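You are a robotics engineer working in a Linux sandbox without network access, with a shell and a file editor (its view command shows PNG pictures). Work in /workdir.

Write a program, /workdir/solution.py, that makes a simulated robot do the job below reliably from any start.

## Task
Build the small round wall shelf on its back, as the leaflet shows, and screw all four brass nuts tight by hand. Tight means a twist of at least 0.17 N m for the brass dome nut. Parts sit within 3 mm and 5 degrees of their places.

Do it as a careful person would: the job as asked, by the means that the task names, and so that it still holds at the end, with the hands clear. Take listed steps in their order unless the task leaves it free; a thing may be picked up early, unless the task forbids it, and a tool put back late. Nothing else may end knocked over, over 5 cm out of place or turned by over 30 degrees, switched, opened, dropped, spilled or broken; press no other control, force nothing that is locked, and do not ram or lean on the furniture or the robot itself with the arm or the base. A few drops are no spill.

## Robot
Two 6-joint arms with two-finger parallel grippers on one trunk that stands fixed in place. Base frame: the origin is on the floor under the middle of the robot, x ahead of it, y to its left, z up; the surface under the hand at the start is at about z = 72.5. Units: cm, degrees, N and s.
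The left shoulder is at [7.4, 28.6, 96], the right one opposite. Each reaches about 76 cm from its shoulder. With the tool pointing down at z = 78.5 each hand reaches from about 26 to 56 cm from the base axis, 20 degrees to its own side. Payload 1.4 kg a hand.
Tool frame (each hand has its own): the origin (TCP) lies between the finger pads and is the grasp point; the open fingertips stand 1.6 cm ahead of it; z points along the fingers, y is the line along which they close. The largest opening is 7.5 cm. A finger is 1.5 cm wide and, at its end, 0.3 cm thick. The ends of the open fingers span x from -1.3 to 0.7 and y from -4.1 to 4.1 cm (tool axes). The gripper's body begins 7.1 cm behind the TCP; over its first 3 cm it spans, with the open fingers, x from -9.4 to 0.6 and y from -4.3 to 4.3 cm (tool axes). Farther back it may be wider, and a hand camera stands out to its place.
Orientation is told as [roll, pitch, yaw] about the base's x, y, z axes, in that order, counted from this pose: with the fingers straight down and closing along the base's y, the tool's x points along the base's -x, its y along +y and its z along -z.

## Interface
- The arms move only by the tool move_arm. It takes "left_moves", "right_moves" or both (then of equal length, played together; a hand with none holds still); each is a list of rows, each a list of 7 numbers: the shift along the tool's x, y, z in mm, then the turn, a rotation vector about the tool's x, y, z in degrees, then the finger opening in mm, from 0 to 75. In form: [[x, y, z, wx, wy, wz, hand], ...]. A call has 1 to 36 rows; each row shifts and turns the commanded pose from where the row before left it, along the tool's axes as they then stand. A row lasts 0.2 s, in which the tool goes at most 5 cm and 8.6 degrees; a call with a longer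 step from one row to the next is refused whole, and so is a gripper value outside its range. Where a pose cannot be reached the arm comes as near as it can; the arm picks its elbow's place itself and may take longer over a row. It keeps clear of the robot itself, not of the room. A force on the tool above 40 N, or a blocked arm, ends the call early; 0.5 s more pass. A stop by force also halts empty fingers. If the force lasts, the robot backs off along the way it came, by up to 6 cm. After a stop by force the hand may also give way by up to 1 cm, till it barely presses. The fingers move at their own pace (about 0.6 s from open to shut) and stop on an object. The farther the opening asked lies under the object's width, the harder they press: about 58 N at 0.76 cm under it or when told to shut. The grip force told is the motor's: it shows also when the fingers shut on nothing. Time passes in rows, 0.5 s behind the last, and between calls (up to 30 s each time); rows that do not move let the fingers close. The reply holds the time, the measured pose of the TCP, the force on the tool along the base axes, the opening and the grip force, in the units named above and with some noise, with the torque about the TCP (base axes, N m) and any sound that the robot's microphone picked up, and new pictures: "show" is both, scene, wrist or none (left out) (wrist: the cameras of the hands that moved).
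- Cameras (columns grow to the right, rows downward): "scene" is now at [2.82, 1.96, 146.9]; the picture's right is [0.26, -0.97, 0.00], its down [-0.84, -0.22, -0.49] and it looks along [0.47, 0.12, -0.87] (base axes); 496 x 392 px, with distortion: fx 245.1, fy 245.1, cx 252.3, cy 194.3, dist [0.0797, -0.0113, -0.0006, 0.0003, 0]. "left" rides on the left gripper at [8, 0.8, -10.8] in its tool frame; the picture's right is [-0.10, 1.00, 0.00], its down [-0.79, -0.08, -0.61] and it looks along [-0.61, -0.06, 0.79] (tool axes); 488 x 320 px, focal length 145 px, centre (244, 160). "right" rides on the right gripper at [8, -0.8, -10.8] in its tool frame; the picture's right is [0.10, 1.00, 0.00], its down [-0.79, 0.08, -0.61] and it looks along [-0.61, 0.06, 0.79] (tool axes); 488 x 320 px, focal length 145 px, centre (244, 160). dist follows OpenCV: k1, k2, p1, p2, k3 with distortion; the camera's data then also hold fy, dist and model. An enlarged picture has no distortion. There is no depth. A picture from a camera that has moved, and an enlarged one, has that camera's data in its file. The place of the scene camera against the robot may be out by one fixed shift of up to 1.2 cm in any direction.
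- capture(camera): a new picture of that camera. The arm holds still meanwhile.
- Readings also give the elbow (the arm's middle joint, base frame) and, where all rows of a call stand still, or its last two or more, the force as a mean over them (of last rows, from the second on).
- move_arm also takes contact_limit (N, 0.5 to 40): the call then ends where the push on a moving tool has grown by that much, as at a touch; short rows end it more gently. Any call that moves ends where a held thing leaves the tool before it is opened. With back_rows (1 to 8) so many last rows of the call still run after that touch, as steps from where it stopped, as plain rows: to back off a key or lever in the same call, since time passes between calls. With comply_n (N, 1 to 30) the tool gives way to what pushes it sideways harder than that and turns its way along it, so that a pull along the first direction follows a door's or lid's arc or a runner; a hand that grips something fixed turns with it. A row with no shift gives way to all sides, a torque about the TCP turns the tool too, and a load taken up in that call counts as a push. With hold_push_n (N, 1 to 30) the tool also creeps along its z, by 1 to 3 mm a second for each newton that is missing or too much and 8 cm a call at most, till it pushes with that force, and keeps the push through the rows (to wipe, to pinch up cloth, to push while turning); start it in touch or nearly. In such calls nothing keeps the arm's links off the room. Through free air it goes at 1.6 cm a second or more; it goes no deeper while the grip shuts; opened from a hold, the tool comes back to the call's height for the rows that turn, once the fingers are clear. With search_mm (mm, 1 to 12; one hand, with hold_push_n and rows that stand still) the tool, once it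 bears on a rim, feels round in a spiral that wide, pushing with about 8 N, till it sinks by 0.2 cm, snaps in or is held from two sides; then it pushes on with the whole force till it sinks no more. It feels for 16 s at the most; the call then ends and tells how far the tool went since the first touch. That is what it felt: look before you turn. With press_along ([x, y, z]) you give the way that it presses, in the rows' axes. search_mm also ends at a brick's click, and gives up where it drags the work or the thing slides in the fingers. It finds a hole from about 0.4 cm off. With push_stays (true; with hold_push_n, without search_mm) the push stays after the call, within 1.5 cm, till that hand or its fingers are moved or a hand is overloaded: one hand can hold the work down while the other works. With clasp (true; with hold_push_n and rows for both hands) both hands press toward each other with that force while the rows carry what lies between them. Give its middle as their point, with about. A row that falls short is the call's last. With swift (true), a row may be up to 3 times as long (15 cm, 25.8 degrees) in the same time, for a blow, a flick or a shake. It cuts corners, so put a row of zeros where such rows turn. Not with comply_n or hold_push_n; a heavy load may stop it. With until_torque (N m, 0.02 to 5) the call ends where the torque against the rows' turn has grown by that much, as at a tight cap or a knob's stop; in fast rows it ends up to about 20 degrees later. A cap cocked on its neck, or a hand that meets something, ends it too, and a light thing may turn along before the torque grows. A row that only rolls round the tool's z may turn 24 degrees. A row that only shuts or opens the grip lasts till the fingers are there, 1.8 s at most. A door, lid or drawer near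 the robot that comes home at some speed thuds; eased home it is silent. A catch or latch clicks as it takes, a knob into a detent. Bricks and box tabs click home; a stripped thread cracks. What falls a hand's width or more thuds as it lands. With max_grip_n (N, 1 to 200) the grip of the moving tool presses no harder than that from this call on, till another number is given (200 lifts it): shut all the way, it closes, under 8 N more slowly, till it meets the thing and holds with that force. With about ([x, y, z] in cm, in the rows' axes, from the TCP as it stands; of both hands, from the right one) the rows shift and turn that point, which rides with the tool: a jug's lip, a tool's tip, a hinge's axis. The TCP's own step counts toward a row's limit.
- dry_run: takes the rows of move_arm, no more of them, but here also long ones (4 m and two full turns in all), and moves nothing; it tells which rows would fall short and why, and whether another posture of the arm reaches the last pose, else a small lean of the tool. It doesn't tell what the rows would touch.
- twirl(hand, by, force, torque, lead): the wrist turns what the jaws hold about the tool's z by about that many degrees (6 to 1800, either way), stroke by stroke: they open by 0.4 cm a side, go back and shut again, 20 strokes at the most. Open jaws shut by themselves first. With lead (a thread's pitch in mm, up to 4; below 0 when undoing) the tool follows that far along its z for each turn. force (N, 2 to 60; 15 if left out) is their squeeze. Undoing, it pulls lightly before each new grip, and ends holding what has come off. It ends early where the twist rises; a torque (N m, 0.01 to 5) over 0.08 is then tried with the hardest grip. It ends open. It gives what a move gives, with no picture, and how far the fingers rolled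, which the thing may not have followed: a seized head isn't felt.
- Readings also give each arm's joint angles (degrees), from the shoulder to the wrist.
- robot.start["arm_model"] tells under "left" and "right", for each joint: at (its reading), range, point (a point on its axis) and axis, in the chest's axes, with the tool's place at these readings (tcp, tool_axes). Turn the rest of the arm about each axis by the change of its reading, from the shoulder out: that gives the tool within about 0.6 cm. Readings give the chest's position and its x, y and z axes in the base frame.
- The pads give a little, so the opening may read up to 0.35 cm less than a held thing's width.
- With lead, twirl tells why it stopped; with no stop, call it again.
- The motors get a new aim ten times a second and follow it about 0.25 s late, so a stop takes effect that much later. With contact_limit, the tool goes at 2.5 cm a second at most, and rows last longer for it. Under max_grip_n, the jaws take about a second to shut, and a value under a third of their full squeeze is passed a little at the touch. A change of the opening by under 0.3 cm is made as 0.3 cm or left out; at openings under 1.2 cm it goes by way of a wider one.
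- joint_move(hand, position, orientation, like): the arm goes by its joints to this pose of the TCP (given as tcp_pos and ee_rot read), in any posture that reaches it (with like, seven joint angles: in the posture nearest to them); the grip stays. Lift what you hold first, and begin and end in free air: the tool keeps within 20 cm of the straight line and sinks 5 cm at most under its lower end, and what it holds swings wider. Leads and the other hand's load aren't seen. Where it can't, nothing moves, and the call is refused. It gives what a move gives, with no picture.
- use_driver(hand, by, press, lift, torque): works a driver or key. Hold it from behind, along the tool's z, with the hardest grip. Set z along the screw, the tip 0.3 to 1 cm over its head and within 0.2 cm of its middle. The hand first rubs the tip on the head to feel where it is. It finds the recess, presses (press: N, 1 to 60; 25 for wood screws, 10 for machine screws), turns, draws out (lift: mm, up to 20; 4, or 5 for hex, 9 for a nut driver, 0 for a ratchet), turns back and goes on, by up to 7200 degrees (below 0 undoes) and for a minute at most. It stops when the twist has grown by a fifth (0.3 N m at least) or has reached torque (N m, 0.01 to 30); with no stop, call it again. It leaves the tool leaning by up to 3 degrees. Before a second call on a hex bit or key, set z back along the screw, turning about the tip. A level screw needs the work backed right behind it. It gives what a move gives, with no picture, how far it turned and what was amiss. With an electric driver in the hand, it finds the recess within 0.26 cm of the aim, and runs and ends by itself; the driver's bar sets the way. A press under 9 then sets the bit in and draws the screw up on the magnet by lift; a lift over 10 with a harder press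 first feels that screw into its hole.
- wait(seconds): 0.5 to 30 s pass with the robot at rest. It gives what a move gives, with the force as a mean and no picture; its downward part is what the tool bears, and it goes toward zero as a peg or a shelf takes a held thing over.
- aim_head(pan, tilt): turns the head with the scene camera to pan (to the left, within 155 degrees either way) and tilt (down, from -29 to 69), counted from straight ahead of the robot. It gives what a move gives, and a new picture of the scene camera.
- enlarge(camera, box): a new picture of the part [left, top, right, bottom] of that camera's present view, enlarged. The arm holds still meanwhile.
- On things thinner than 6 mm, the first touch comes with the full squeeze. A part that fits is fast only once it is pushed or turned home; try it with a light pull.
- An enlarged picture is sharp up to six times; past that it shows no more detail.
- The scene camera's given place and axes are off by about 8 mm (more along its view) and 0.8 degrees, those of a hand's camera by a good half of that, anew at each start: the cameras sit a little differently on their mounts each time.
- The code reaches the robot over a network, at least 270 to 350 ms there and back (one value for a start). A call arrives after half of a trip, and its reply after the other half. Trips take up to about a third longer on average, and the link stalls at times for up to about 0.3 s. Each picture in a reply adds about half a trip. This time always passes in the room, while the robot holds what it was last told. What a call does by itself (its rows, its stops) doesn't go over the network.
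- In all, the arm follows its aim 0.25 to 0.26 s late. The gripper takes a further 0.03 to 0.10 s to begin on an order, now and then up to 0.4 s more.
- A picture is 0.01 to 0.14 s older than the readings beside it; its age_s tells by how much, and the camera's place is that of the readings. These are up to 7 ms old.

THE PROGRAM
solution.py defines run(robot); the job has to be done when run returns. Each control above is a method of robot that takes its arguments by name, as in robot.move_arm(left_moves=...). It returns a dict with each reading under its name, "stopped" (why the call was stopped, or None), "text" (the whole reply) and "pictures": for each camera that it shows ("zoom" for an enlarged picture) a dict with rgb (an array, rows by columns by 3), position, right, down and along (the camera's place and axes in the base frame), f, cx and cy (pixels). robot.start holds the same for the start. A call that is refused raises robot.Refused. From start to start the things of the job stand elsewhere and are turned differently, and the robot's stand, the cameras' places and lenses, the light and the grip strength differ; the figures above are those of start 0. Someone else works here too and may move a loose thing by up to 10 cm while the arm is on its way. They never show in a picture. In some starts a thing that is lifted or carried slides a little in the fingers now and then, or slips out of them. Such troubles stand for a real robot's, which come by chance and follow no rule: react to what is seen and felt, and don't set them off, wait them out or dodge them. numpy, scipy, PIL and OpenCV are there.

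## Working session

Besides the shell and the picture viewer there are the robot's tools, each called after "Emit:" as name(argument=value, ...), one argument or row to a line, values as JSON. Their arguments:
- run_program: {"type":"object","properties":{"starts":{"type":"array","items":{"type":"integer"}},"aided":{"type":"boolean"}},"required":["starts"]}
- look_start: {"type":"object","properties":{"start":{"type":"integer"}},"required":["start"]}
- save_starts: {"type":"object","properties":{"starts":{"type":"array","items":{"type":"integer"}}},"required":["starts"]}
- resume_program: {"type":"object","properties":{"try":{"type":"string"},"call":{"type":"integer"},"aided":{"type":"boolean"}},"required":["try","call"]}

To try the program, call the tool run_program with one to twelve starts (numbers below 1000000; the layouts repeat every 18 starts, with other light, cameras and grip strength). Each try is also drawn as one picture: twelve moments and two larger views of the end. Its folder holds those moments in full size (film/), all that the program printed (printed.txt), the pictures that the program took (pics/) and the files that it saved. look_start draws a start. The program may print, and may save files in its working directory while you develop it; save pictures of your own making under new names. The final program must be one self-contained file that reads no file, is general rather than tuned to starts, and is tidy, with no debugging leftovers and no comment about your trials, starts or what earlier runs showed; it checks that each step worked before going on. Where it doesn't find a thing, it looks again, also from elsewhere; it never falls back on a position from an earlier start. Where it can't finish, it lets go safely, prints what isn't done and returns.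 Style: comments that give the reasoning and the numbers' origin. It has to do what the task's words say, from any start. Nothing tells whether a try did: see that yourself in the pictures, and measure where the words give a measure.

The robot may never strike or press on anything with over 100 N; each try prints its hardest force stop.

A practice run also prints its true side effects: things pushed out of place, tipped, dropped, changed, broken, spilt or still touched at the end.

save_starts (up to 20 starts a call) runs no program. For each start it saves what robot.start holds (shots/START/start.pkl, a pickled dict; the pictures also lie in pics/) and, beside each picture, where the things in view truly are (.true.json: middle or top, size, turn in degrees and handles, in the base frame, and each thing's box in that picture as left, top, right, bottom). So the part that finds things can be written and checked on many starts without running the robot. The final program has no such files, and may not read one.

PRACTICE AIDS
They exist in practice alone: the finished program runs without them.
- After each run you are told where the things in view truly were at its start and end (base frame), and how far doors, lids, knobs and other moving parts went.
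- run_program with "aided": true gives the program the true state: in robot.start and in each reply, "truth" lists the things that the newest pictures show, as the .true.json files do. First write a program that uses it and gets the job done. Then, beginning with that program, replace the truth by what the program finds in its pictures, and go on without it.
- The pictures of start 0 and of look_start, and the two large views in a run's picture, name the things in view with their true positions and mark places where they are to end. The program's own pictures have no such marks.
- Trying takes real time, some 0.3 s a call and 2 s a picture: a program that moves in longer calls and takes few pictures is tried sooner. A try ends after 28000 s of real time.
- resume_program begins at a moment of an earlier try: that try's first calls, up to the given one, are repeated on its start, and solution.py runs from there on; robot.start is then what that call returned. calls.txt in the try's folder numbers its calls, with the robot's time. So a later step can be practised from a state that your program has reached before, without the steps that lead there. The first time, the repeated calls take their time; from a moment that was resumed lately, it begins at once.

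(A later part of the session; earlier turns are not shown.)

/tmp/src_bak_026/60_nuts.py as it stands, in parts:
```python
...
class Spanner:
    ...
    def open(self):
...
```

```bash
cd /workdir; cat runs/035_start125/printed.txt | head -30; sed -n 180,240p runs/035_start125/calls.txt | cut -c1-150; ls runs/035_start125/pics | sed -n 1,12p; cat dev/mo.py
```

```text
the far right spacer: the part or the back hoop is not where it was
the far right spacer: the part or the back hoop is not where it was
the near right spacer: the part or the back hoop is not where it was
the near right spacer: the part or the back hoop is not where it was
the near right spacer: the part or the back hoop is not where it was
the near right spacer: the part or the back hoop is not where it was
The shelf is built and its four nuts are tight.
180 280.4 s enlarge
181 280.9 s enlarge
182 284.9 s move_arm
183 286.9 s move_arm
184 289.0 s move_arm
185 290.5 s move_arm
186 291.9 s move_arm
187 293.4 s move_arm
188 294.9 s move_arm
189 296.3 s move_arm
190 297.8 s move_arm
191 298.2 s enlarge
192 298.7 s enlarge
193 300.3 s enlarge
194 300.9 s enlarge
195 301.4 s enlarge
196 308.7 s move_arm
197 309.1 s enlarge
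198 311.4 s move_arm
199 314.5 s move_arm
200 316.0 s move_arm
201 321.7 s move_arm
202 322.0 s enlarge
203 322.7 s enlarge
204 323.4 s enlarge
205 324.0 s enlarge
206 324.6 s enlarge
207 327.1 s enlarge
208 333.1 s move_arm
209 333.5 s enlarge
210 335.3 s enlarge
211 339.4 s move_arm
212 339.7 s enlarge
213 341.4 s enlarge
214 345.1 s move_arm
215 345.5 s enlarge
216 350.1 s move_arm
217 350.5 s enlarge
218 352.3 s move_arm
219 354.8 s move_arm
220 355.2 s enlarge
221 357.5 s move_arm
222 359.6 s move_arm
223 359.9 s enlarge
224 362.5 s move_arm
225 367.7 s move_arm
226 368.1 s enlarge
227 368.6 s enlarge
228 369.1 s enlarge
229 376.1 s move_arm
230 376.4 s enlarge
231 379.6 s move_arm
232 381.1 s move_arm
233 386.2 s move_arm
234 386.6 s enlarge
235 387.2 s enlarge
236 387.8 s enlarge
237 388.4 s enlarge
238 389.0 s enlarge
239 391.5 s enlarge
240 397.1 s move_arm
000_left.json
000_left.png
000_right.json
000_right.png
000_scene.json
000_scene.png
005_zoom.json
005_zoom.png
007_zoom.json
007_zoom.png
012_zoom.json
012_zoom.png
import sys,cv2,glob,numpy as np
run=sys.argv[1]; cols=int(sys.argv[2]); t=[]
for n in sys.argv[3:]:
    f=glob.glob(f'/workdir/runs/{run}/pics/{int(n):03d}_*.png')[0]
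    im=cv2.imread(f); im=np.pad(im,((0,392-im.shape[0]),(0,496-im.shape[1]),(0,0))); cv2.putText(im,n,(5,20),0,0.7,(0,255,255),2); t.append(im)
while len(t)%cols: t.append(t[0]*0)
cv2.imwrite('/workdir/dev/m.png',np.vstack([np.hstack(t[k:k+cols]) for k in range(0,len(t),cols)]))
```

```bash
cd /workdir; cat src/20_vision.py
```

```text
# ---------------------------------------------------------------- seeing

class Frame:
    """A pose that pictures can improve, and the shape that sits there, if any.

    It rides on `parent`; `cov` is the covariance of its twist along the parent's axes.
    """

    def __init__(self, local, cov=None, parent=None, shape=None):
        self.local, self.cov, self.parent, self.shape = local, cov, parent, shape
        self.faintness = 0      # the share of its edges that it may lack beyond what is usual

    @property
    def T(self):
        return self.local if self.parent is None else self.parent.T @ self.local

    def solids(self):
        return [placed(solid, self.T) for solid in self.shape.solids]

    def rides_on(self, frame):
        return self is frame or (self.parent is not None and self.parent.rides_on(frame))

    def attach(self, parent, cov):
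        """From now on it rides on another frame (or none), from where it is."""
        T = self.T
        self.local, self.cov, self.parent = T if parent is None else inverse(parent.T) @ T, cov, parent


class SmallPart(Frame):
    """A spacer or a nut; `merit` tells how surely it was seen."""

    def __init__(self, kind, T, cov=None, merit=1.0):
        super().__init__(T, cov, shape=SMALL[kind][0])
        self.kind, self.merit, (self.radius, self.height) = kind, merit, SMALL[kind][1:]

    @property
    def centre(self):
        return apply(self.T, self.height / 2 * Z)

    def tilt(self, axis=None):
        """How many degrees its axis is from upright; a spacer is the same either way up."""
        up = (self.T[:3, 2] if axis is None else axis)[2]
        return np.arccos(np.clip(abs(up) if self.kind == "spacer" else up, -1, 1)) / DEG


def camera_pose(data):
    axes = np.array([data["right"], data["down"], data["along"]], float).T
    return pose(data["position"], Rotation.from_matrix(axes).as_matrix())


class Picture:
    """An undistorted picture; `blockers` are the robot's parts that hide things in it."""

    def __init__(self, data, camera, blockers=()):
        self.image = data["rgb"].astype(np.float32)
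        self.size = np.array(self.image.shape[1::-1])
        self.f, self.centre = data["f"], np.array([data["cx"], data["cy"]]) - 0.5
        self.camera, self.blockers, self.only = camera, list(blockers), None

    @property
    def T(self):
        return self.camera.T

    def project(self, points):
        p = apply(inverse(self.T), points)
        return self.f * p[..., :2] / np.maximum(p[..., 2:], 1e-3) + self.centre

    def slope(self, points):
        """How each point's pixel moves when the point does: 2 x 3 a point."""
        R = self.T[:3, :3]
        p = apply(inverse(self.T), points)
        return self.f / p[:, 2, None, None] * (R.T[:2] - (p[:, :2] / p[:, 2:])[:, :, None] * R[:, 2])

    def on_level(self, pixel, z):
        """The point at height z that shows at this pixel."""
        ray = self.T[:3, :3] @ np.r_[(np.asarray(pixel) - self.centre) / self.f, 1.0]
        return self.T[:3, 3] + ray * (z - self.T[2, 3]) / ray[2]

    def covers(self, points):
        pixels = self.project(points)
        return ((pixels > 0) & (pixels < self.size - 1)).all(-1)

    def hides(self, points, things):
        """Which points lie behind the robot or behind one of these things."""
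        solids = self.blockers + [solid for thing in things for solid in thing.solids()]
        return hidden(self.T[:3, 3], points, solids, [thing.T for thing in things if thing.shape.ring])

    def sample(self, pixels, image=None):
        pixels = np.asarray(pixels, np.float32)
        return cv2.remap(self.image if image is None else image, pixels[..., 0], pixels[..., 1],
                         cv2.INTER_LINEAR, borderMode=cv2.BORDER_REPLICATE)

    def edge_field(self, blur):
        """Edge strength by direction (as a doubled angle), less its wider mean so that grain counts little."""
        smooth = cv2.GaussianBlur(self.image, (0, 0), 0.8)
        gx, gy = cv2.Sobel(smooth, -1, 1, 0) / 8, cv2.Sobel(smooth, -1, 0, 1) / 8
        xx, xy, yy = (gx * gx).mean(2), (gx * gy).mean(2), (gy * gy).mean(2)
        strength = np.sqrt(xx + yy) + 1e-3
        field = np.dstack([xx - yy, 2 * xy]) / (strength * (strength + 8))[..., None]
        return cv2.GaussianBlur(field, (0, 0), blur) - 0.6 * cv2.GaussianBlur(field, (0, 0), 3 * blur + 2)

    def nearest_edges(self, pixels, normals, reach):
        """For each point, how far along its normal the likeliest edge lies, and how strong it is."""
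        steps = np.arange(-reach - 3, reach + 3.01, 0.5)
        line = pixels[:, None] + steps[:, None] * normals[:, None]
        beside = normals[:, None, ::-1] * [1, -1]
        profile = sum(self.sample(line + k * beside) for k in (-1, 0, 1)) / 3
        taps = np.arange(-5, 6) * 0.5
        kernel = taps * np.exp(-taps ** 2)
        slope = cv2.filter2D(profile, -1, (kernel / (kernel @ taps))[None].astype(np.float32))
        strength, steps = np.sqrt((slope[:, 5:-5] ** 2).mean(2)), steps[6:-6]
        left, middle, right = strength[:, :-2], strength[:, 1:-1], strength[:, 2:]
        peaks = (middle >= left) & (middle > right) & (middle > 2.5)
        merit = peaks * np.sqrt(middle) * np.exp(-2 * (steps / reach) ** 2)
        best = np.arange(len(pixels)), merit.argmax(1)
        a, b, c = left[best], middle[best], right[best]
        return steps[best[1]] + 0.25 * (a - c) / np.minimum(a - 2 * b + c, -1e-6), b * peaks[best]


def hidden(eye, points, solids, rings):
    """Which points a solid or a hoop's ring hides from the eye."""
    rays, out = points - eye, np.zeros(len(points), bool)
    for A, b in solids:
        speed = rays @ A.T
        with np.errstate(divide="ignore", invalid="ignore"):
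            meets = (b - A @ eye) / speed
        out |= np.where(speed < 0, meets, 0).max(1).clip(0) < np.where(speed >= 0, meets, 1).min(1).clip(max=1)
    for T in rings:
        start, rays = apply(inverse(T), eye), (points - eye) @ T[:3, :3]
        for z in (0.1, HOOP_THICK - 0.1):
            share = (z - start[2]) / np.where(abs(rays[:, 2]) < 1e-6, 1e-6, rays[:, 2])
            radius = np.linalg.norm(start[:2] + share[:, None] * rays[:, :2], axis=1)
            out |= (share > 0) & (share < 0.998) & (radius > RING_INNER + 0.02) & (radius < RING_OUTER - 0.02)
    return out


class Outline:
    """The edge points of one body that one picture should show."""

    def __init__(self, picture, body, others):
        self.picture, self.body = picture, body
        eye = apply(inverse(body.T), picture.T[:3, 3])
        edges = body.shape.edges_from(eye)
        points = apply(body.T, edges[:, 0])
        depth = apply(inverse(picture.T), points)[:, 2].clip(1e-3)
        pixels = picture.project(points)
        view = unit(eye - edges[:, 0])
        facing = np.einsum("nfk,nk->nf", unit(edges[:, 2:]), view)
        widths = np.einsum("nfk,nk->nf", edges[:, 2:], view) * (picture.f / depth)[:, None]
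        # Edges under 4 px apart run together; points closer than 3 px tell nothing new.
        weight = np.where(widths > 0.7, widths / 4, 1).min(1).clip(0.15, 1) ** 2 * (widths.max(1) / 3).clip(0, 1)
        spaced = np.arange(len(edges)) * 0.618 % 1 < SAMPLE * picture.f / depth / 3
        keep = np.flatnonzero(spaced & (facing.max(1) > 0.1) & (depth > 2)
                              & (pixels > 4).all(1) & (pixels < picture.size - 5).all(1))
        keep = keep[~picture.hides(points[keep], others)]
        self.edges, self.weight = edges[keep], weight[keep]

    def place(self):
        """The points in the base frame, their pixels and the edge's normal in the picture."""
        points = apply(self.body.T, self.edges[:, 0])
        along = np.einsum("nij,nj->ni", self.picture.slope(points), self.edges[:, 1] @ self.body.T[:3, :3].T)
        return points, self.picture.project(points), unit(along)[:, ::-1] * [1, -1]

    def jacobian(self, points, free):
        """How the pixels move with the twists of the free frames."""
        slope = self.picture.slope(points)
        J = np.zeros((len(points), 2, 6 * len(free)))
        for k, frame in enumerate(free):
            sign = self.body.rides_on(frame) - self.picture.camera.rides_on(frame)
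            if sign:
                axes = sign * (np.eye(3) if frame.parent is None else frame.parent.T[:3, :3])
                lever = (points - frame.T[:3, 3])[:, None]
                J[:, :, 6 * k:6 * k + 6] = np.concatenate([slope @ axes, np.cross(lever, slope) @ axes], 2)
        return J


def outlines(pictures, bodies, others=()):
    found = [Outline(picture, body, [*bodies, *others]) for picture in pictures for body in bodies
             if picture.only in (None, body)]
    return [outline for outline in found if len(outline.edges) > 2]


def sound(cov):
    """A covariance with the rounding errors of many updates taken out."""
    values, vectors = np.linalg.eigh((cov + cov.T) / 2)
    return vectors * values.clip(1e-10, 100) @ vectors.T


def joint_covariance(frames):
    cov = np.zeros((6 * len(frames),) * 2)
    for k, frame in enumerate(frames):
        cov[6 * k:6 * k + 6, 6 * k:6 * k + 6] = sound(frame.cov)
    return cov


def coarse_fit(pictures, bodies, free, others):
    """Draws poses from the frames' uncertainty and closes in on those that lie best on edges."""
    seen = outlines(pictures, bodies, others)
    if not seen:
        return
    stride = 1 + sum(len(o.edges) for o in seen) // 600
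    views = []
    for picture in pictures:
        parts = []
        for outline in (o for o in seen if o.picture is picture):
            points, pixels, n = (a[::stride] for a in outline.place())
            direction = np.stack([n[:, 0] ** 2 - n[:, 1] ** 2, 2 * n[:, 0] * n[:, 1]], 1)
            parts.append((pixels, outline.jacobian(points, free), direction))
        if parts:
            views.append((picture, *map(np.concatenate, zip(*parts))))
    random = np.random.default_rng(0)
    mean, cov = np.zeros(6 * len(free)), joint_covariance(free)
    prior = np.linalg.inv(cov)
    for _ in range(9):
        twists = mean + random.standard_normal((900, len(mean))) @ np.linalg.cholesky(cov).T
        score, widest = 0, 0
        for picture, pixels, J, direction in views:
            moves = (twists @ J.reshape(-1, len(mean)).T).reshape(len(twists), -1, 2)
            scatter = moves.std(0).mean()
            widest = max(widest, scatter)
            field = picture.edge_field(np.clip(scatter / 4, 1.0, 5.0))
            score = score + np.einsum("cnk,nk->c", picture.sample(pixels + moves, field), direction)
        score -= 0.01 * np.ptp(score) * np.einsum("ci,ij,cj->c", twists, prior, twists) / 2
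        best = twists[np.argsort(-score)[:30]]
        mean, cov = best[:10].mean(0), 0.7 * np.cov(best.T) + 0.12 * cov
        if widest < 1.5:
            break
    for k, frame in enumerate(free):
        frame.local = twisted(frame.local, mean[6 * k:6 * k + 6])


def fit(pictures, bodies, free, others=(), coarse=True):
    """Moves the free frames till the bodies' edges lie on the pictures' edges.

    `others` only hide things. Returns for each body the share of its edge points
    that found an edge within a pixel, and how many points there were.
    """
    starts, prior = [frame.local for frame in free], np.linalg.inv(joint_covariance(free))
    if coarse and free:
        coarse_fit(pictures, bodies, free, others)
    information, seen = prior, []
    for number, reach in enumerate((5, 3.5, 2.5, 2, 2) if free else (2,)):
        if number in (0, 2):
            seen = outlines(pictures, bodies, others)
        for outline in seen:
            _, pixels, normals = outline.place()
            offset, outline.strength = outline.picture.nearest_edges(pixels, normals, reach)
            outline.found = pixels + offset[:, None] * normals
        for _ in range(3 if free else 0):
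            information = prior.copy()
            pull = prior @ np.concatenate([twist_between(f.local, T) for f, T in zip(free, starts)])
            for outline in seen:
                points, pixels, normals = outline.place()
                J = np.einsum("ni,nij->nj", normals, outline.jacobian(points, free))
                miss = ((outline.found - pixels) * normals).sum(1)
                # Neighbouring points err alike, so each counts as if it were 1.4 px uncertain.
                weight = 0.5 * outline.weight * (outline.strength / 15).clip(0, 1)
                weight /= 1 + (miss / (0.25 * reach)) ** 2
                information += J.T @ (J * weight[:, None])
                pull += J.T @ (miss * weight)
            step = np.linalg.solve(information, pull)
            for k, frame in enumerate(free):
                frame.local = twisted(frame.local, step[6 * k:6 * k + 6])
    cov = np.linalg.inv(information)
    for k, frame in enumerate(free):
        frame.cov = cov[6 * k:6 * k + 6, 6 * k:6 * k + 6]
    hits = {body: [] for body in bodies}
    for outline in seen:
        _, pixels, normals = outline.place()
        miss = ((outline.found - pixels) * normals).sum(1)
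        hits[outline.body].extend((abs(miss) < 1) & (outline.strength > 3.5))
    return {body: (np.mean(hit) if hit else 0.0, len(hit)) for body, hit in hits.items()}


def support(result, bodies):
    """The share of the edge points of these bodies that a fit found."""
    return sum(result[b][0] * result[b][1] for b in bodies) / max(sum(result[b][1] for b in bodies), 1)


def search_level(picture, shape, z, centre, half, yaws, count=1):
    """The best poses of a shape standing at height z within `half` (x, y) of a centre."""
    field = picture.edge_field(max(1.0, 0.4 * picture.f / np.linalg.norm(picture.T[:3, 3] - np.r_[centre, z])))
    grid = np.stack(np.meshgrid(np.arange(-half[0], half[0], 0.7), np.arange(-half[1], half[1], 0.7), [0]), -1)
    grid, found = grid.reshape(-1, 3), []
    for yaw in yaws:
        body = Frame(upright(np.r_[centre, z], yaw), shape=shape)
        outline = Outline(picture, body, [body])
        if len(outline.edges) < 10:
            continue
        points, _, n = (a[::1 + len(outline.edges) // 130] for a in outline.place())
        direction = np.stack([n[:, 0] ** 2 - n[:, 1] ** 2, 2 * n[:, 0] * n[:, 1]], 1)
        pixels = picture.project(points + grid[:, None])
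        inside = ((pixels > 0) & (pixels < picture.size - 1)).all(2)
        score = (np.einsum("cnk,nk->cn", picture.sample(pixels, field), direction) * inside).mean(1)
        found += [(score[k], shifted(body.T, grid[k])) for k in np.argsort(-score)[:60]]
    best = []
    for _, T in sorted(found, key=lambda item: -item[0]):
        if all(np.linalg.norm(T[:3, 3] - other[:3, 3]) > 4 for other in best):
            best.append(T)
    return best[:count]


def colour_spots(picture, board, things):
    """White and brass-coloured patches of a small part's size on and round the board.

    The picture is laid flat as if seen from above; the grey board gives the white balance.
    Returns (merit, kind, point), best first.
    """
    cell, (half_x, half_y) = 0.15, np.add(BOARD_HALF, 12)
    grid = np.stack(np.meshgrid(np.arange(-half_x, half_x, cell), np.arange(-half_y, half_y, cell), [0.8]), -1)[:, :, 0]
    points = apply(board, grid)
    inside = picture.covers(points) & (unit(picture.T[:3, 3] - points)[..., 2] > 0.4)
    on_board = inside & (abs(grid[..., :2]) < BOARD_HALF).all(2)
    if not on_board.any():
        return []
    top = picture.sample(picture.project(points).clip(-1, 1000))
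    plain = top[on_board & (np.ptp(top, axis=2) < 0.3 * top.max(2))]
    if len(plain) > 100:
        top *= np.median(plain.mean(1, keepdims=True) / plain.clip(1), 0)
    light = top.min(2)
    ground = cv2.medianBlur(light.clip(0, 255).astype(np.uint8), 41)
    red, green, blue = np.moveaxis(top, 2, 0)
    warmth = (red - blue) / (red + blue + 10)
    masks = {"spacer": (light > np.minimum(1.35 * ground + 15, 0.5 * ground + 115)) & (abs(warmth) < 0.1),
             "nut": (warmth > 0.15) & (green < red) & (green > 0.35 * red + 0.65 * blue)}
    offsets = np.hypot(*np.mgrid[-20:21, -20:21]) * cell
    rays = np.exp(1j * np.arange(16) * np.pi / 8)[:, None] * np.arange(1, 2.6, 0.1) / cell
    spots = []
    for kind, mask in masks.items():
        mask &= inside
        mask[mask] = ~(picture.hides(points[mask], things) | picture.hides(points[mask] - 0.7 * Z, things))
        radius, mask = SMALL[kind][1], mask.astype(np.float32)
        disc, rim = offsets < radius, abs(offsets - radius - 1.1) < 0.35
        merit = cv2.filter2D(mask, -1, disc / disc.sum() - 1.5 * rim / rim.sum())
        signal = light if kind == "spacer" else mask
        middle = cv2.filter2D(signal, -1, disc / disc.sum())
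        for _ in range(12):
            best = np.unravel_index(merit.argmax(), merit.shape)
            if merit[best] < 0.45:
                break
            # A part stands out on all sides; glare beside a shadow, or a stripe, does not.
            around = picture.sample(np.dstack([best[1] + radius * rays.real, best[0] + radius * rays.imag]), signal)
            if around.min(1).max() < 0.85 * middle[best]:
                spots.append((merit[best], kind, points[best]))
            cv2.circle(merit, best[::-1], int(1.7 * radius / cell), 0, -1)
    # A nut's highlights are white too.
    nuts = [point for _, kind, point in spots if kind == "nut"]
    spots = [spot for spot in spots if spot[1] == "nut" or all(np.linalg.norm(spot[2] - nut) > 1.4 for nut in nuts)]
    return sorted(spots, key=lambda spot: -spot[0])


def view_box(data, T, points, margin):
    """The box of a camera's plain picture that holds these points with a margin (cm) round them."""
    p = apply(inverse(T), points)
    p[:, 2] = p[:, 2].clip(2)
    flat = p[:, :2] / p[:, 2:]
    k = data.get("dist", (0, 0))
    radius = (flat ** 2).sum(1, keepdims=True).clip(max=3)
    pixels = data["f"] * flat * (1 + k[0] * radius + k[1] * radius ** 2) + [data["cx"], data["cy"]]
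    size = np.array(data["rgb"].shape[1::-1], float)
    pad = margin * data["f"] / p[:, 2:]
    low, high = (pixels - pad).min(0).clip(0, size), (pixels + pad).max(0).clip(0, size)
    half = size / 2 * np.clip(((high - low) / size).max(), 1 / 6, 1)    # sharp up to six times
    middle = np.clip((low + high) / 2, half, size - half)
    return [int(round(v)) for v in (*(middle - half), *(middle + half))]
```

```bash
cd /workdir; ls runs/035_start125/pics/*.png | xargs -n1 basename | tr '\n' ' ' | cut -c1-2600; echo; grep -c enlarge runs/035_start125/calls.txt; awk '/enlarge|aim_head/{n++; if ($1==191||$1==195||$1==226||$1==228||$1==340||$1==407||$1==467||$1==522) print $1,n}' runs/035_start125/calls.txt
```

```text
000_left.png 000_right.png 000_scene.png 005_zoom.png 007_zoom.png 012_zoom.png 015_zoom.png 016_scene.png 017_zoom.png 018_zoom.png 019_zoom.png 020_zoom.png 023_zoom.png 025_zoom.png 030_zoom.png 032_zoom.png 035_zoom.png 036_zoom.png 039_zoom.png 040_zoom.png 042_zoom.png 043_zoom.png 046_zoom.png 047_zoom.png 049_zoom.png 050_zoom.png 054_zoom.png 055_zoom.png 064_zoom.png 065_zoom.png 075_zoom.png 076_zoom.png 086_zoom.png 087_zoom.png 089_zoom.png 090_zoom.png 093_zoom.png 094_zoom.png 096_zoom.png 097_zoom.png 1001_zoom.png 1002_zoom.png 100_zoom.png 1010_zoom.png 1011_zoom.png 1013_zoom.png 1014_zoom.png 101_zoom.png 1022_zoom.png 1023_zoom.png 1029_zoom.png 1030_zoom.png 1032_zoom.png 1033_zoom.png 1035_zoom.png 1036_zoom.png 1038_zoom.png 1039_zoom.png 103_zoom.png 1041_zoom.png 1042_zoom.png 1044_zoom.png 1045_zoom.png 1048_zoom.png 1049_zoom.png 104_zoom.png 1052_zoom.png 1053_zoom.png 1056_zoom.png 1057_zoom.png 1061_zoom.png 1062_zoom.png 1066_zoom.png 1067_zoom.png 1070_zoom.png 1071_zoom.png 1074_zoom.png 1075_zoom.png 1077_zoom.png 107_zoom.png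 1080_zoom.png 1082_zoom.png 1085_zoom.png 108_zoom.png 1092_zoom.png 1095_zoom.png 1096_zoom.png 1097_zoom.png 1100_zoom.png 1101_zoom.png 1109_zoom.png 110_zoom.png 1110_zoom.png 1112_zoom.png 1113_zoom.png 1115_zoom.png 1116_zoom.png 1119_zoom.png 111_zoom.png 1120_zoom.png 1121_zoom.png 1129_zoom.png 1130_zoom.png 1131_zoom.png 1141_zoom.png 1142_zoom.png 1143_zoom.png 114_zoom.png 1152_zoom.png 1153_zoom.png 1154_zoom.png 115_zoom.png 1164_zoom.png 1165_zoom.png 1166_zoom.png 1177_zoom.png 1178_zoom.png 1179_zoom.png 1189_zoom.png 118_zoom.png 1190_zoom.png 1191_zoom.png 119_zoom.png 1202_zoom.png 1203_zoom.png 1204_zoom.png 1211_zoom.png 1212_zoom.png 1213_zoom.png 1222_zoom.png 1223_zoom.png 1224_zoom.png 122_zoom.png 1233_zoom.png 1234_zoom.png 1235_zoom.png 123_zoom.png 1244_zoom.png 1245_zoom.png 1246_zoom.png 1254_zoom.png 1255_zoom.png 1256_zoom.png 125_zoom.png 1264_zoom.png 1265_zoom.png 1266_zoom.png 126_zoom.png 1274_zoom.png 1275_zoom.png 1276_zoom.png 1284_zoom.png 1285_zoom.png 1286_zoom.png 1294_zoom.png 1295_zoom.png 1296_zoom.png 129_zoom.png 1303_zoom.png 1304_zoom.png 1305_zoom.png 130_zoom.png 1314_zoom.png 1315_zoom.png 1316_zoom.png 1326_zoom.png 1327_zoom.png 1328_zoom.png 132_zoom.png 1334_zoom.png 1335_zoom.png 1336_zoom.png 1337_zoom.png 133_zoom.png 1341_zoom.png 1343_zoom.png 1347_zoom.png 1349_zoom.png 1352_zoom.png 1353_zoom.png 1354_zoom.png 1357_zoom.png 1358_zoom.png 135_zoom.png 1361_zoom.png 1362_zoom.png 1364_zoom.png 1365_zoom.png 1368_zoom.png 1369_zoom.pn

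839
191 97
195 101
226 117
228 119
340 178
407 217
467 245
522 272
```

```bash
cd /workdir; cat > dev/c2p.py <<'E'
import sys,glob,os
run=sys.argv[1]
pics=sorted({int(os.path.basename(f).split('_')[0]) for f in glob.glob(f'/workdir/runs/{run}/pics/*.png')})[1:]
calls=[l.split() for l in open(f'/workdir/runs/{run}/calls.txt')]
k=0;m={}
for c in calls:
    if len(c)>3 and c[3] in('enlarge','aim_head'):
        m[int(c[0])]=pics[k];k+=1
lo,hi=int(sys.argv[2]),int(sys.argv[3])
for c in calls:
    if c[0].isdigit() and lo<=int(c[0])<=hi: print(c[0],c[1],c[3],m.get(int(c[0]),''),end=' | ')
E
python3 dev/c2p.py 035_start125 176 235; echo; echo; python3 dev/c2p.py 035_start125 320 341; echo; echo; python3 dev/c2p.py 035_start125 385 408;  echo; echo; python3 dev/c2p.py 035_start125 445 468;  echo; echo; python3 dev/c2p.py 035_start125 500 523
```

```text
176 271.9 enlarge 207 | 177 274.4 move_arm  | 178 279.5 move_arm  | 179 279.8 enlarge 211 | 180 280.4 enlarge 212 | 181 280.9 enlarge 213 | 182 284.9 move_arm  | 183 286.9 move_arm  | 184 289.0 move_arm  | 185 290.5 move_arm  | 186 291.9 move_arm  | 187 293.4 move_arm  | 188 294.9 move_arm  | 189 296.3 move_arm  | 190 297.8 move_arm  | 191 298.2 enlarge 224 | 192 298.7 enlarge 225 | 193 300.3 enlarge 226 | 194 300.9 enlarge 227 | 195 301.4 enlarge 228 | 196 308.7 move_arm  | 197 309.1 enlarge 231 | 198 311.4 move_arm  | 199 314.5 move_arm  | 200 316.0 move_arm  | 201 321.7 move_arm  | 202 322.0 enlarge 236 | 203 322.7 enlarge 237 | 204 323.4 enlarge 238 | 205 324.0 enlarge 239 | 206 324.6 enlarge 240 | 207 327.1 enlarge 241 | 208 333.1 move_arm  | 209 333.5 enlarge 244 | 210 335.3 enlarge 245 | 211 339.4 move_arm  | 212 339.7 enlarge 247 | 213 341.4 enlarge 248 | 214 345.1 move_arm  | 215 345.5 enlarge 251 | 216 350.1 move_arm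  | 217 350.5 enlarge 253 | 218 352.3 move_arm  | 219 354.8 move_arm  | 220 355.2 enlarge 256 | 221 357.5 move_arm  | 222 359.6 move_arm  | 223 359.9 enlarge 259 | 224 362.5 move_arm  | 225 367.7 move_arm  | 226 368.1 enlarge 263 | 227 368.6 enlarge 264 | 228 369.1 enlarge 265 | 229 376.1 move_arm  | 230 376.4 enlarge 267 | 231 379.6 move_arm  | 232 381.1 move_arm  | 233 386.2 move_arm  | 234 386.6 enlarge 271 | 235 387.2 enlarge 272 | 

320 522.7 enlarge 363 | 321 523.3 enlarge 364 | 322 526.1 move_arm  | 323 526.5 enlarge 366 | 324 527.0 enlarge 367 | 325 528.6 enlarge 368 | 326 529.2 enlarge 369 | 327 529.7 enlarge 370 | 328 535.9 move_arm  | 329 536.2 enlarge 373 | 330 536.7 enlarge 374 | 331 538.3 enlarge 375 | 332 538.8 enlarge 376 | 333 539.3 enlarge 377 | 334 546.9 move_arm  | 335 547.2 enlarge 379 | 336 548.9 move_arm  | 337 552.0 move_arm  | 338 553.5 move_arm  | 339 558.2 move_arm  | 340 558.5 enlarge 385 | 341 559.2 enlarge 386 | 

385 629.9 move_arm  | 386 632.0 move_arm  | 387 632.3 enlarge 434 | 388 632.8 enlarge 435 | 389 636.1 move_arm  | 390 636.5 enlarge 437 | 391 637.0 enlarge 438 | 392 638.7 enlarge 439 | 393 639.2 enlarge 440 | 394 639.7 enlarge 441 | 395 642.9 move_arm  | 396 643.3 enlarge 443 | 397 643.8 enlarge 444 | 398 645.3 enlarge 445 | 399 645.8 enlarge 446 | 400 646.3 enlarge 447 | 401 654.0 move_arm  | 402 654.3 enlarge 449 | 403 656.7 move_arm  | 404 659.8 move_arm  | 405 661.2 move_arm  | 406 666.0 move_arm  | 407 666.3 enlarge 455 | 408 666.9 enlarge 456 | 

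445 728.9 enlarge 495 | 446 729.4 enlarge 496 | 447 732.3 move_arm  | 448 732.6 enlarge 498 | 449 733.1 enlarge 499 | 450 736.0 move_arm  | 451 736.3 enlarge 501 | 452 736.8 enlarge 502 | 453 738.3 enlarge 503 | 454 738.8 enlarge 504 | 455 739.3 enlarge 505 | 456 742.6 move_arm  | 457 743.0 enlarge 507 | 458 743.5 enlarge 508 | 459 744.0 enlarge 509 | 460 751.6 move_arm  | 461 752.0 enlarge 511 | 462 754.3 move_arm  | 463 757.2 move_arm  | 464 758.5 move_arm  | 465 760.0 move_arm  | 466 764.7 move_arm  | 467 765.1 enlarge 517 | 468 765.7 enlarge 518 | 

500 820.6 move_arm  | 501 821.0 enlarge 553 | 502 821.5 enlarge 554 | 503 824.4 move_arm  | 504 824.7 enlarge 556 | 505 825.2 enlarge 557 | 506 828.1 move_arm  | 507 828.5 enlarge 559 | 508 829.0 enlarge 560 | 509 831.4 move_arm  | 510 831.8 enlarge 562 | 511 832.3 enlarge 563 | 512 832.8 enlarge 564 | 513 840.6 move_arm  | 514 841.0 enlarge 566 | 515 842.7 move_arm  | 516 844.2 move_arm  | 517 845.7 move_arm  | 518 848.8 move_arm  | 519 850.0 move_arm  | 520 851.4 move_arm  | 521 856.2 move_arm  | 522 856.5 enlarge 575 | 523 857.1 enlarge 576 | 
```

```bash
cd /workdir; python3 dev/mo.py 035_start125 3 211 212 213 226 227 228 263 264 265 375 376 377
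```

```text
(no output)
```

View /workdir/dev/m.png

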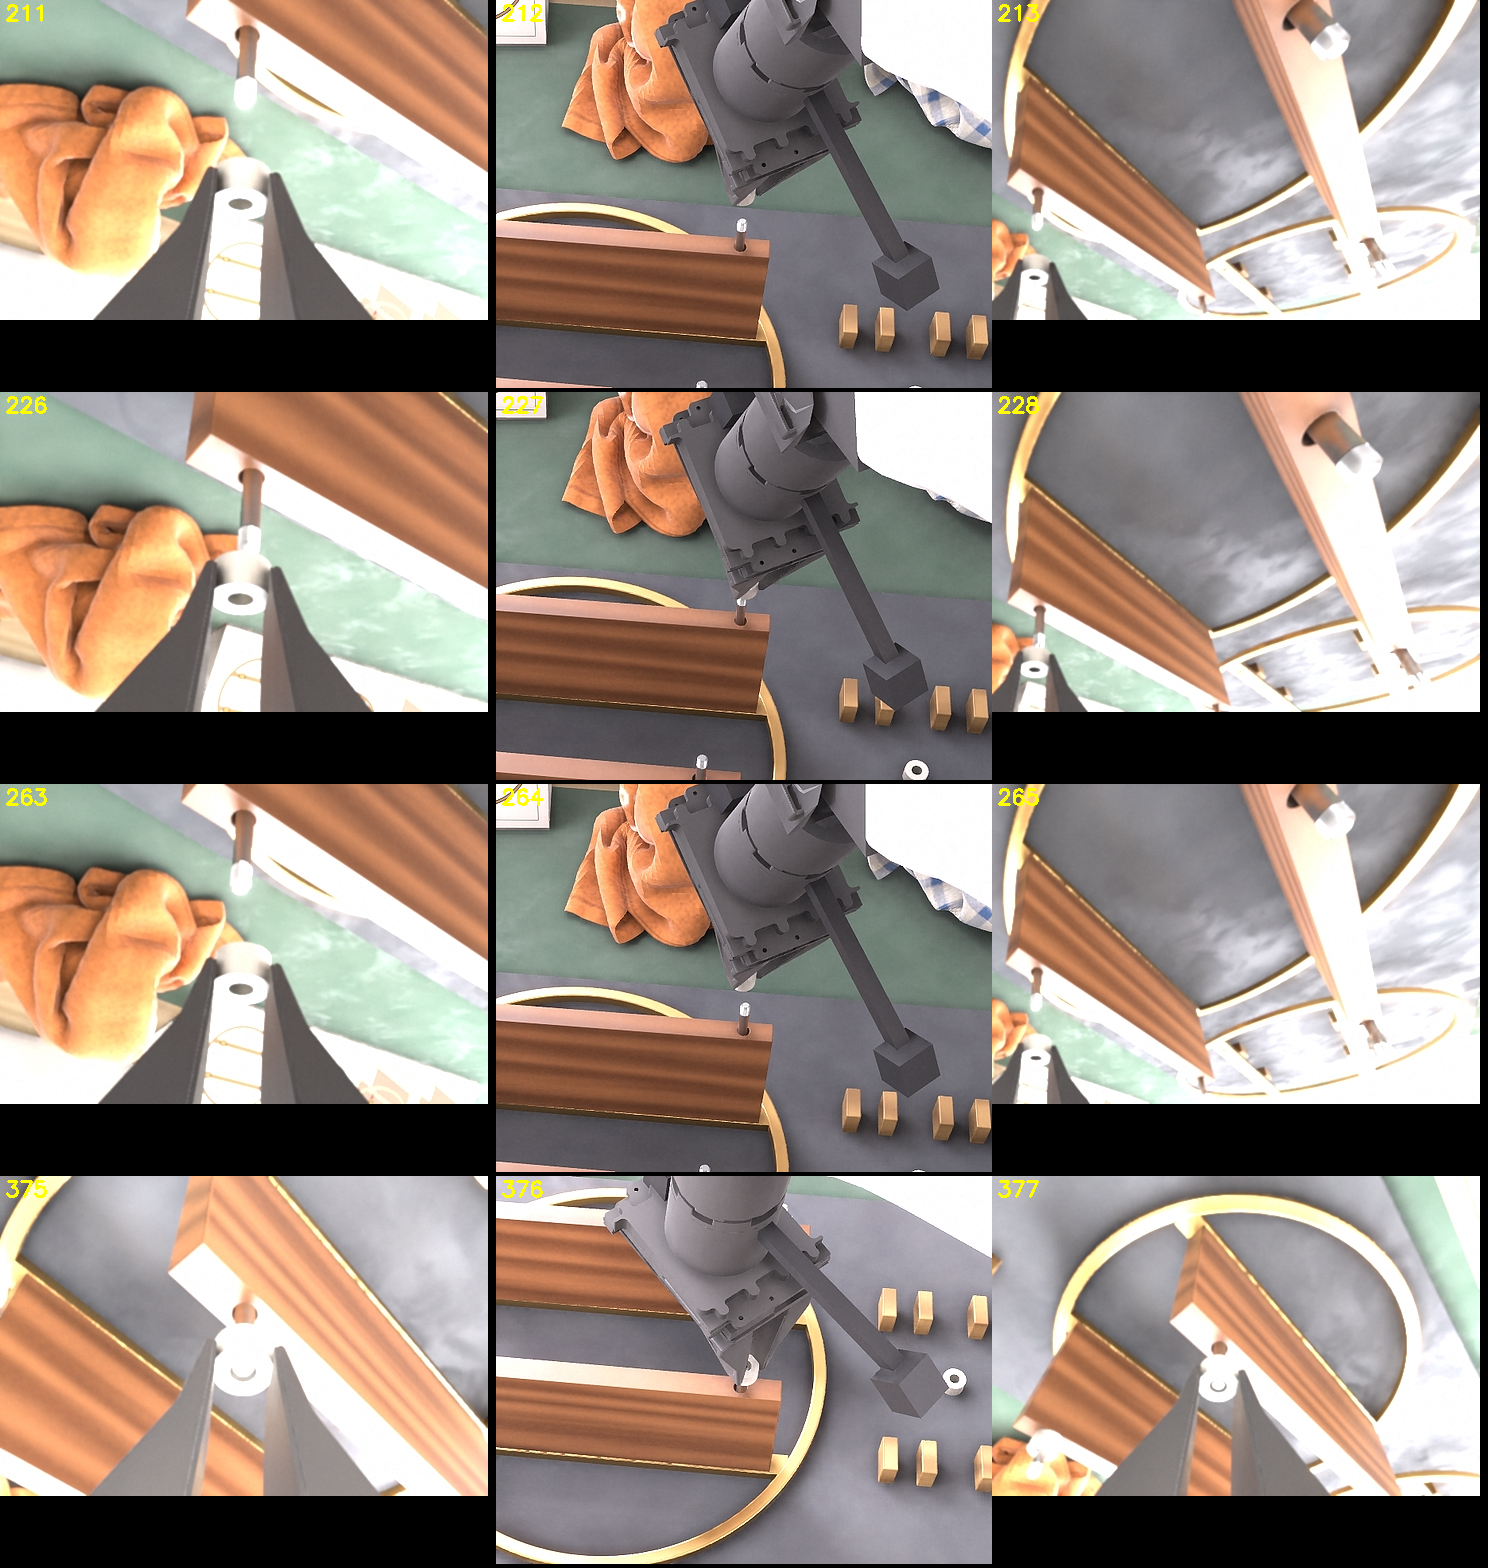

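```bash
cd /workdir; cat dev/build.py dev/s1.py dev/s2.py dev/lib.py; cat dev/harness.py; cat dev/shares.py
```

```text
"""build.py [script.py [checkpoint.pkl]] : dev build;  build.py final : the clean program"""
import sys,glob,base64,zlib,re
src=''.join(open(f).read() for f in sorted(glob.glob('/workdir/src/*.py')))
if sys.argv[1]=='final':
    src=''.join(l for l in src.splitlines(True) if not l.rstrip().endswith('#D'))
else:
    src+=open('/workdir/dev/harness.py').read()+open(sys.argv[1]).read()
    if len(sys.argv)>2: src+='\n_CK=%r\n'%['/workdir/'+f for f in sys.argv[2:]]
compile(src,'solution.py','exec');open('/workdir/solution.py','w').write(src)
def upgrade(j):
    for a in j.arms: a.stopped = ''
    if not hasattr(j, 'nuts'): j.nuts = {r: s.nut for r, s in getattr(j, 'spanners', {}).items()}
    if not hasattr(j, 'unchecked'): j.unchecked = []
    if not hasattr(j, 'rods'): j.rods = dict(zip(RODS, j.things[1:5]))
    j.mishaps = Trouble, ValueError, getattr(j.robot, 'Refused', Trouble)
def dev_run(robot, j):
    if j is None: return _run(robot)
    left = j.build()
    j.clear_hands(); print('LEFT', left)
def dev_run(robot, j):
    arm, nut, seat = j.right, j.right.held, j.seat
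    local, yaw0, rod = nut.local, heading(seat), (1, -1)
    def hand(yaw, depth): return j.hoop.T @ upright(rod_foot(rod) + (ROD_TOP - depth) * Z, yaw0 + yaw) @ inverse(local)
    def arc(a, b, depth, step=7.5):
        q, path = arm.q, []
        for yaw in np.linspace(a, b, int(abs(a - b) / step) + 2)[1:]:
            q = arm.solve(hand(yaw, depth), q); path.append(q)
        return path
    def now(): return wrapped(heading(arm.tool.T @ local) - heading(j.hoop.T) - yaw0)
    def tr(tag, pic=True):
        r = robot.last
        if pic: j.photo(arm, [nut.centre], 4)
        near = [t[0][2:] + [t[1]] for t in truth('nut') if t[0][2] > 80]
        tau = arm.jacobian(arm.q).T @ np.r_[arm.force / 100, arm.moment] / DEG
        note(tag, near, 'yaw %.1f' % now(), 'Mz', r['right_moment'][2], 'tau', tau, 'lag', (arm.command - arm.q)[3:], 'w', r['right_width'], [l for l in r['text'].split('\n') if 'sound' in l or 'heard' in l or 'micro' in l], 'off', twist_between(hand(0, 0) @ local, arm.tool.T @ local)[:3])
    j.lower(arm, nut, seat, 0.7, 0.2, (0, 2), False)
    at, turned, S = 0, 0, 85
    for k in range(20):
        depth = 0.25 + turned / 3600
        if turned < 1500: ok = arm.follow(arc(at, -S, depth - 0.1 * (k > 0), 17), free=False, push=2 if k < 3 else 0, swift=True)
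        else: ok = arm.follow(arc(at, -S, depth - 0.1), free=False, until_torque=0.12)
        turned += at - now(); tr('turned %d %s' % (turned, ok), k % 3 == 0 or turned > 1500)
        if not ok: break
        arm.held = arm.load = None; nut.attach(None, spread(0.01, 1))
        arm.set_opening(4.2, 2)
        arm.follow(arc(-S, S, depth - 0.1, 17), swift=True); at = S
        tr('  back', False)
        if k % 4 == 0: j.look(arm, [j.photo(arm, [nut.centre], 9)], [], coarse=False)
        arm.settle(hand(S, depth - 0.1), (0.25, 0.25, 0.2, 2, 2, 8), local[:3, 3], tries=2)
        arm.set_opening(0, 2)
    checkpoint(j, 'touch')
    a = now()
    if a < -20:
        arm.set_opening(4.2, 2); arm.follow(arc(a, 60, depth - 0.1, 17), swift=True); arm.set_opening(0, 2); a = now(); tr('regrip')
    for k in range(22):
        a -= 3 if k < 14 else 5
        q = arm.solve(hand(a, depth - 0.1), arm.q)
        ok = arm.play([arm.resting(q)] * 3); tr('cmd %.1f' % a)
        if not ok: break
    arm.let_go(4.2); tr('open')
import glob,sys,os
exec(''.join(open(f).read() for f in sorted(glob.glob('/workdir/src/*.py')))+open('/workdir/dev/harness.py').read())
_SAVE=False
def note(*a): print(*a)
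def load(f):
    o=_loads(open(f,'rb').read())
    if isinstance(o,Picture): _thaw(o)
    elif 'fit' in os.path.basename(f): [_thaw(p) for p in o[0]]
    return o
class Refused(Exception): pass


# ======== DEV HARNESS
import pickle as _pk, time as _time, io as _io, os as _os, traceback as _tb, base64 as _b64, zlib as _zl
np.set_printoptions(precision=2, suppress=True, linewidth=200)
class _P(_pk.Pickler):
    def persistent_id(s, o):
        if isinstance(o, _Robot): return 'robot'
        if isinstance(o, type) and globals().get(o.__name__) is o and o.__module__ == Frame.__module__: return 'class:' + o.__name__
    def reducer_override(s, o):
        if type(o).__module__ == Frame.__module__ and not isinstance(o, type) and hasattr(o, '__dict__') and not callable(o):
            d = dict(o.__dict__)
            if isinstance(o, Picture): d['image'] = cv2.imencode('.png', o.image.astype(np.uint8))[1]
            return object.__new__, (type(o),), d
        return NotImplemented
class _U(_pk.Unpickler):
    robot = None
    def persistent_load(s, k): return s.robot if k == 'robot' else globals()[k[6:]]
def _dumps(o):
    b = _io.BytesIO(); _P(b, 4).dump(o); return b.getvalue()
def _loads(b, robot=None):
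    u = _U(_io.BytesIO(b)); u.robot = robot; return u.load()
def _thaw(p):
    if p.image.ndim < 3: p.image = cv2.imdecode(p.image, 1).astype(np.float32)
    return p
def _overlay(pictures, bodies, others, before=None):
    ims = []
    for p in pictures:
        im = cv2.resize(p.image.astype(np.uint8)[..., ::-1], None, fx=2, fy=2, interpolation=cv2.INTER_CUBIC)
        for o in outlines([p], bodies, others):
            _, px, n = o.place(); off, st = p.nearest_edges(px, n, 2)
            for u, d, s in zip(px, off, st):
                cv2.circle(im, (int(round((u[0] * 2 + .5) * 4)), int(round((u[1] * 2 + .5) * 4))), 4, (0, 255, 0) if abs(d) < 1 and s > 3.5 else (0, 0, 255), -1, cv2.LINE_AA, 2)
        ims.append(np.pad(im, ((0, 784 - im.shape[0]), (0, 0), (0, 0))))
    return np.hstack(ims)
class _Robot:
    def __init__(s, r, calls=0):
        s.r = r; s.start = r.start; s.Refused = r.Refused; s.calls = calls; s.t = r.start.get('t', 0); s.truth = r.start.get('truth'); s.log = open('calls.log', 'a'); s.last = r.start
    def __getattr__(s, k):
        f = getattr(s.r, k)
        def g(**a):
            if _time.time() - _T0 > _CAP: raise RuntimeError('dev time cap')
            s.calls += 1; r = f(**a); s.t = r.get('t', s.t)
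            if 't' in r: s.last = r
            if r.get('truth'): s.truth = r['truth']
            s.log.write('#%d %s %s\n%s\n' % (s.calls, k, {x: (len(v) if 'moves' in x else v) for x, v in a.items()}, r['text'])); s.log.flush()
            return r
        return g
_T0 = _time.time(); _R = None; _nfit = [0]; _fit = fit; _SAVE = True
def note(*a):
    with open('notes.txt', 'a') as f: print('[%d %.0fs %.0f]' % (_R.calls, _R.t, _time.time() - _T0) if _R else '', *a, file=f)
def fit(pictures, bodies, free, others=(), coarse=True):
    if not _SAVE: return _fit(pictures, bodies, free, others, coarse)
    _nfit[0] += 1; name = 'fit%04d_%03d' % (_R.calls if _R else 0, _nfit[0])
    open(name + '.pkl', 'wb').write(_dumps((pictures, bodies, free, list(others), coarse)))
    before = [f.local for f in free]; t = _time.process_time()
    r = _fit(pictures, bodies, free, others, coarse)
    note(name, '%.1fs' % (_time.process_time() - t), ' '.join('%.2f/%d' % r[b] for b in bodies if r[b][1]), '|', *[twist_between(b, f.local) / [1, 1, 1, DEG, DEG, DEG] for b, f in zip(before, free)][:3])
    cv2.imwrite(name + '.jpg', _overlay(pictures, bodies, others), [1, 85])
    return r
_photo = Cell.photo
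def _photo2(self, *a, **k):
    p = _photo(self, *a, **k); open('pic%04d.pkl' % _R.calls, 'wb').write(_dumps(p)); return p
Cell.photo = _photo2
def dlog(a, path, way, cmd, free):
    if _R: _pk.dump((a.side, path[0], path[-1], way, cmd, a.q, a.load_torque(a.q), a.load, free, path[max(0, len(path) - 5)]), open('follow.pkl', 'ab'))
def checkpoint(job, name):
    open('ck%04d.pkl' % _R.calls, 'wb').write(_dumps((job, _R.calls))); note('CHECKPOINT', name)
def truth(word):
    t = _R.truth or []
    return [(x['centre'], x['yaw'], x['tilt']) for x in (t['things'] if isinstance(t, dict) else t) if word in x['name']]
def nut_truth(sp):
    p = sp.nut_at(0)[:3, 3]; t = sorted(truth('nut'), key=lambda x: np.linalg.norm(np.array(x[0]) - p)) if _R else []
    return 'TRUE yaw %s z %s tilt %s hoop %s' % (t[0][1], t[0][0][2], t[0][2], [x[1] for x in truth('hoop')]) if t else ''
_CK = None; _run = run; _CAP = 9000
def run(robot):
    global _R
    _R = _Robot(robot); job = None
    if _CK:
        def dist(c): return sum(abs(a.q - np.array(robot.start[a.side + '_joint angles'])[a.JOINTS]).sum() for a in c[0].arms)
        job, _R.calls = min((_loads(open(f, 'rb').read(), _R) for f in _CK), key=dist); note('RESUMED %.2f' % dist((job, 0)))
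        if 'upgrade' in globals(): upgrade(job)
    try: dev_run(_R, job)
    except Exception: print(_tb.format_exc()); note(_tb.format_exc())
import sys,glob,re,numpy as np,collections
S=collections.defaultdict(list)
for d in sorted(glob.glob('runs/03[123]_start*')):
    try: L=open(d+'/notes.txt').read().splitlines()
    except: continue
    # step of each line
    steps=[None]*len(L); cur=None
    for i in range(len(L)-1,-1,-1):
        m=re.search(r'CHECKPOINT (.*)',L[i])
        if m: cur=m.group(1)
        steps[i]=cur or 'nut'
    for i,l in enumerate(L[:-1]):
        if '] fit' not in l: continue
        sh=[(float(a),int(b)) for a,b in re.findall(r'(\d\.\d\d)/(\d+)',l.split('|')[0])]
        if len(sh)<4: continue
        nxt=L[i+1].split('] ',1)[1].split()[0] if '] ' in L[i+1] else ''
        k='nut' if 'nut' in steps[i] else 'spacer' if 'spacer' in steps[i] else 'plank' if 'plank' in steps[i] else 'hoop' if 'hoop' in steps[i] else 'other'
        if nxt.startswith('fit'): nxt='refit'
        tot=sum(a*b for a,b in sh[:-1])/max(1,sum(b for a,b in sh[:-1]))
        S[k,nxt].append((sh[-1][0],tot,d[5:],l.split()[3]))
for k,v in sorted(S.items()):
    if len(v)<8: continue
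    a=np.array([x[0] for x in v]); t=np.array([x[1] for x in v])
    print(k,len(v),'last',np.percentile(a,[0,1,5,25,50]).round(2),'all',np.percentile(t,[0,1,5,50]).round(2),[ (x[2],x[3]) for x in sorted(v)[:2]])
```

```bash
cd /workdir; python3 dev/mo.py 035_start125 3 439 440 441 445 446 447 503 504 505 562 563 564; du -sh runs/* | sort -h | tail -8
```

```text
888M	runs/032_start84
920M	runs/032_start74
946M	runs/033_start96
948M	runs/032_start78
961M	runs/032_start89
972M	runs/032_start83
1002M	runs/033_start90
1022M	runs/032_start85
```

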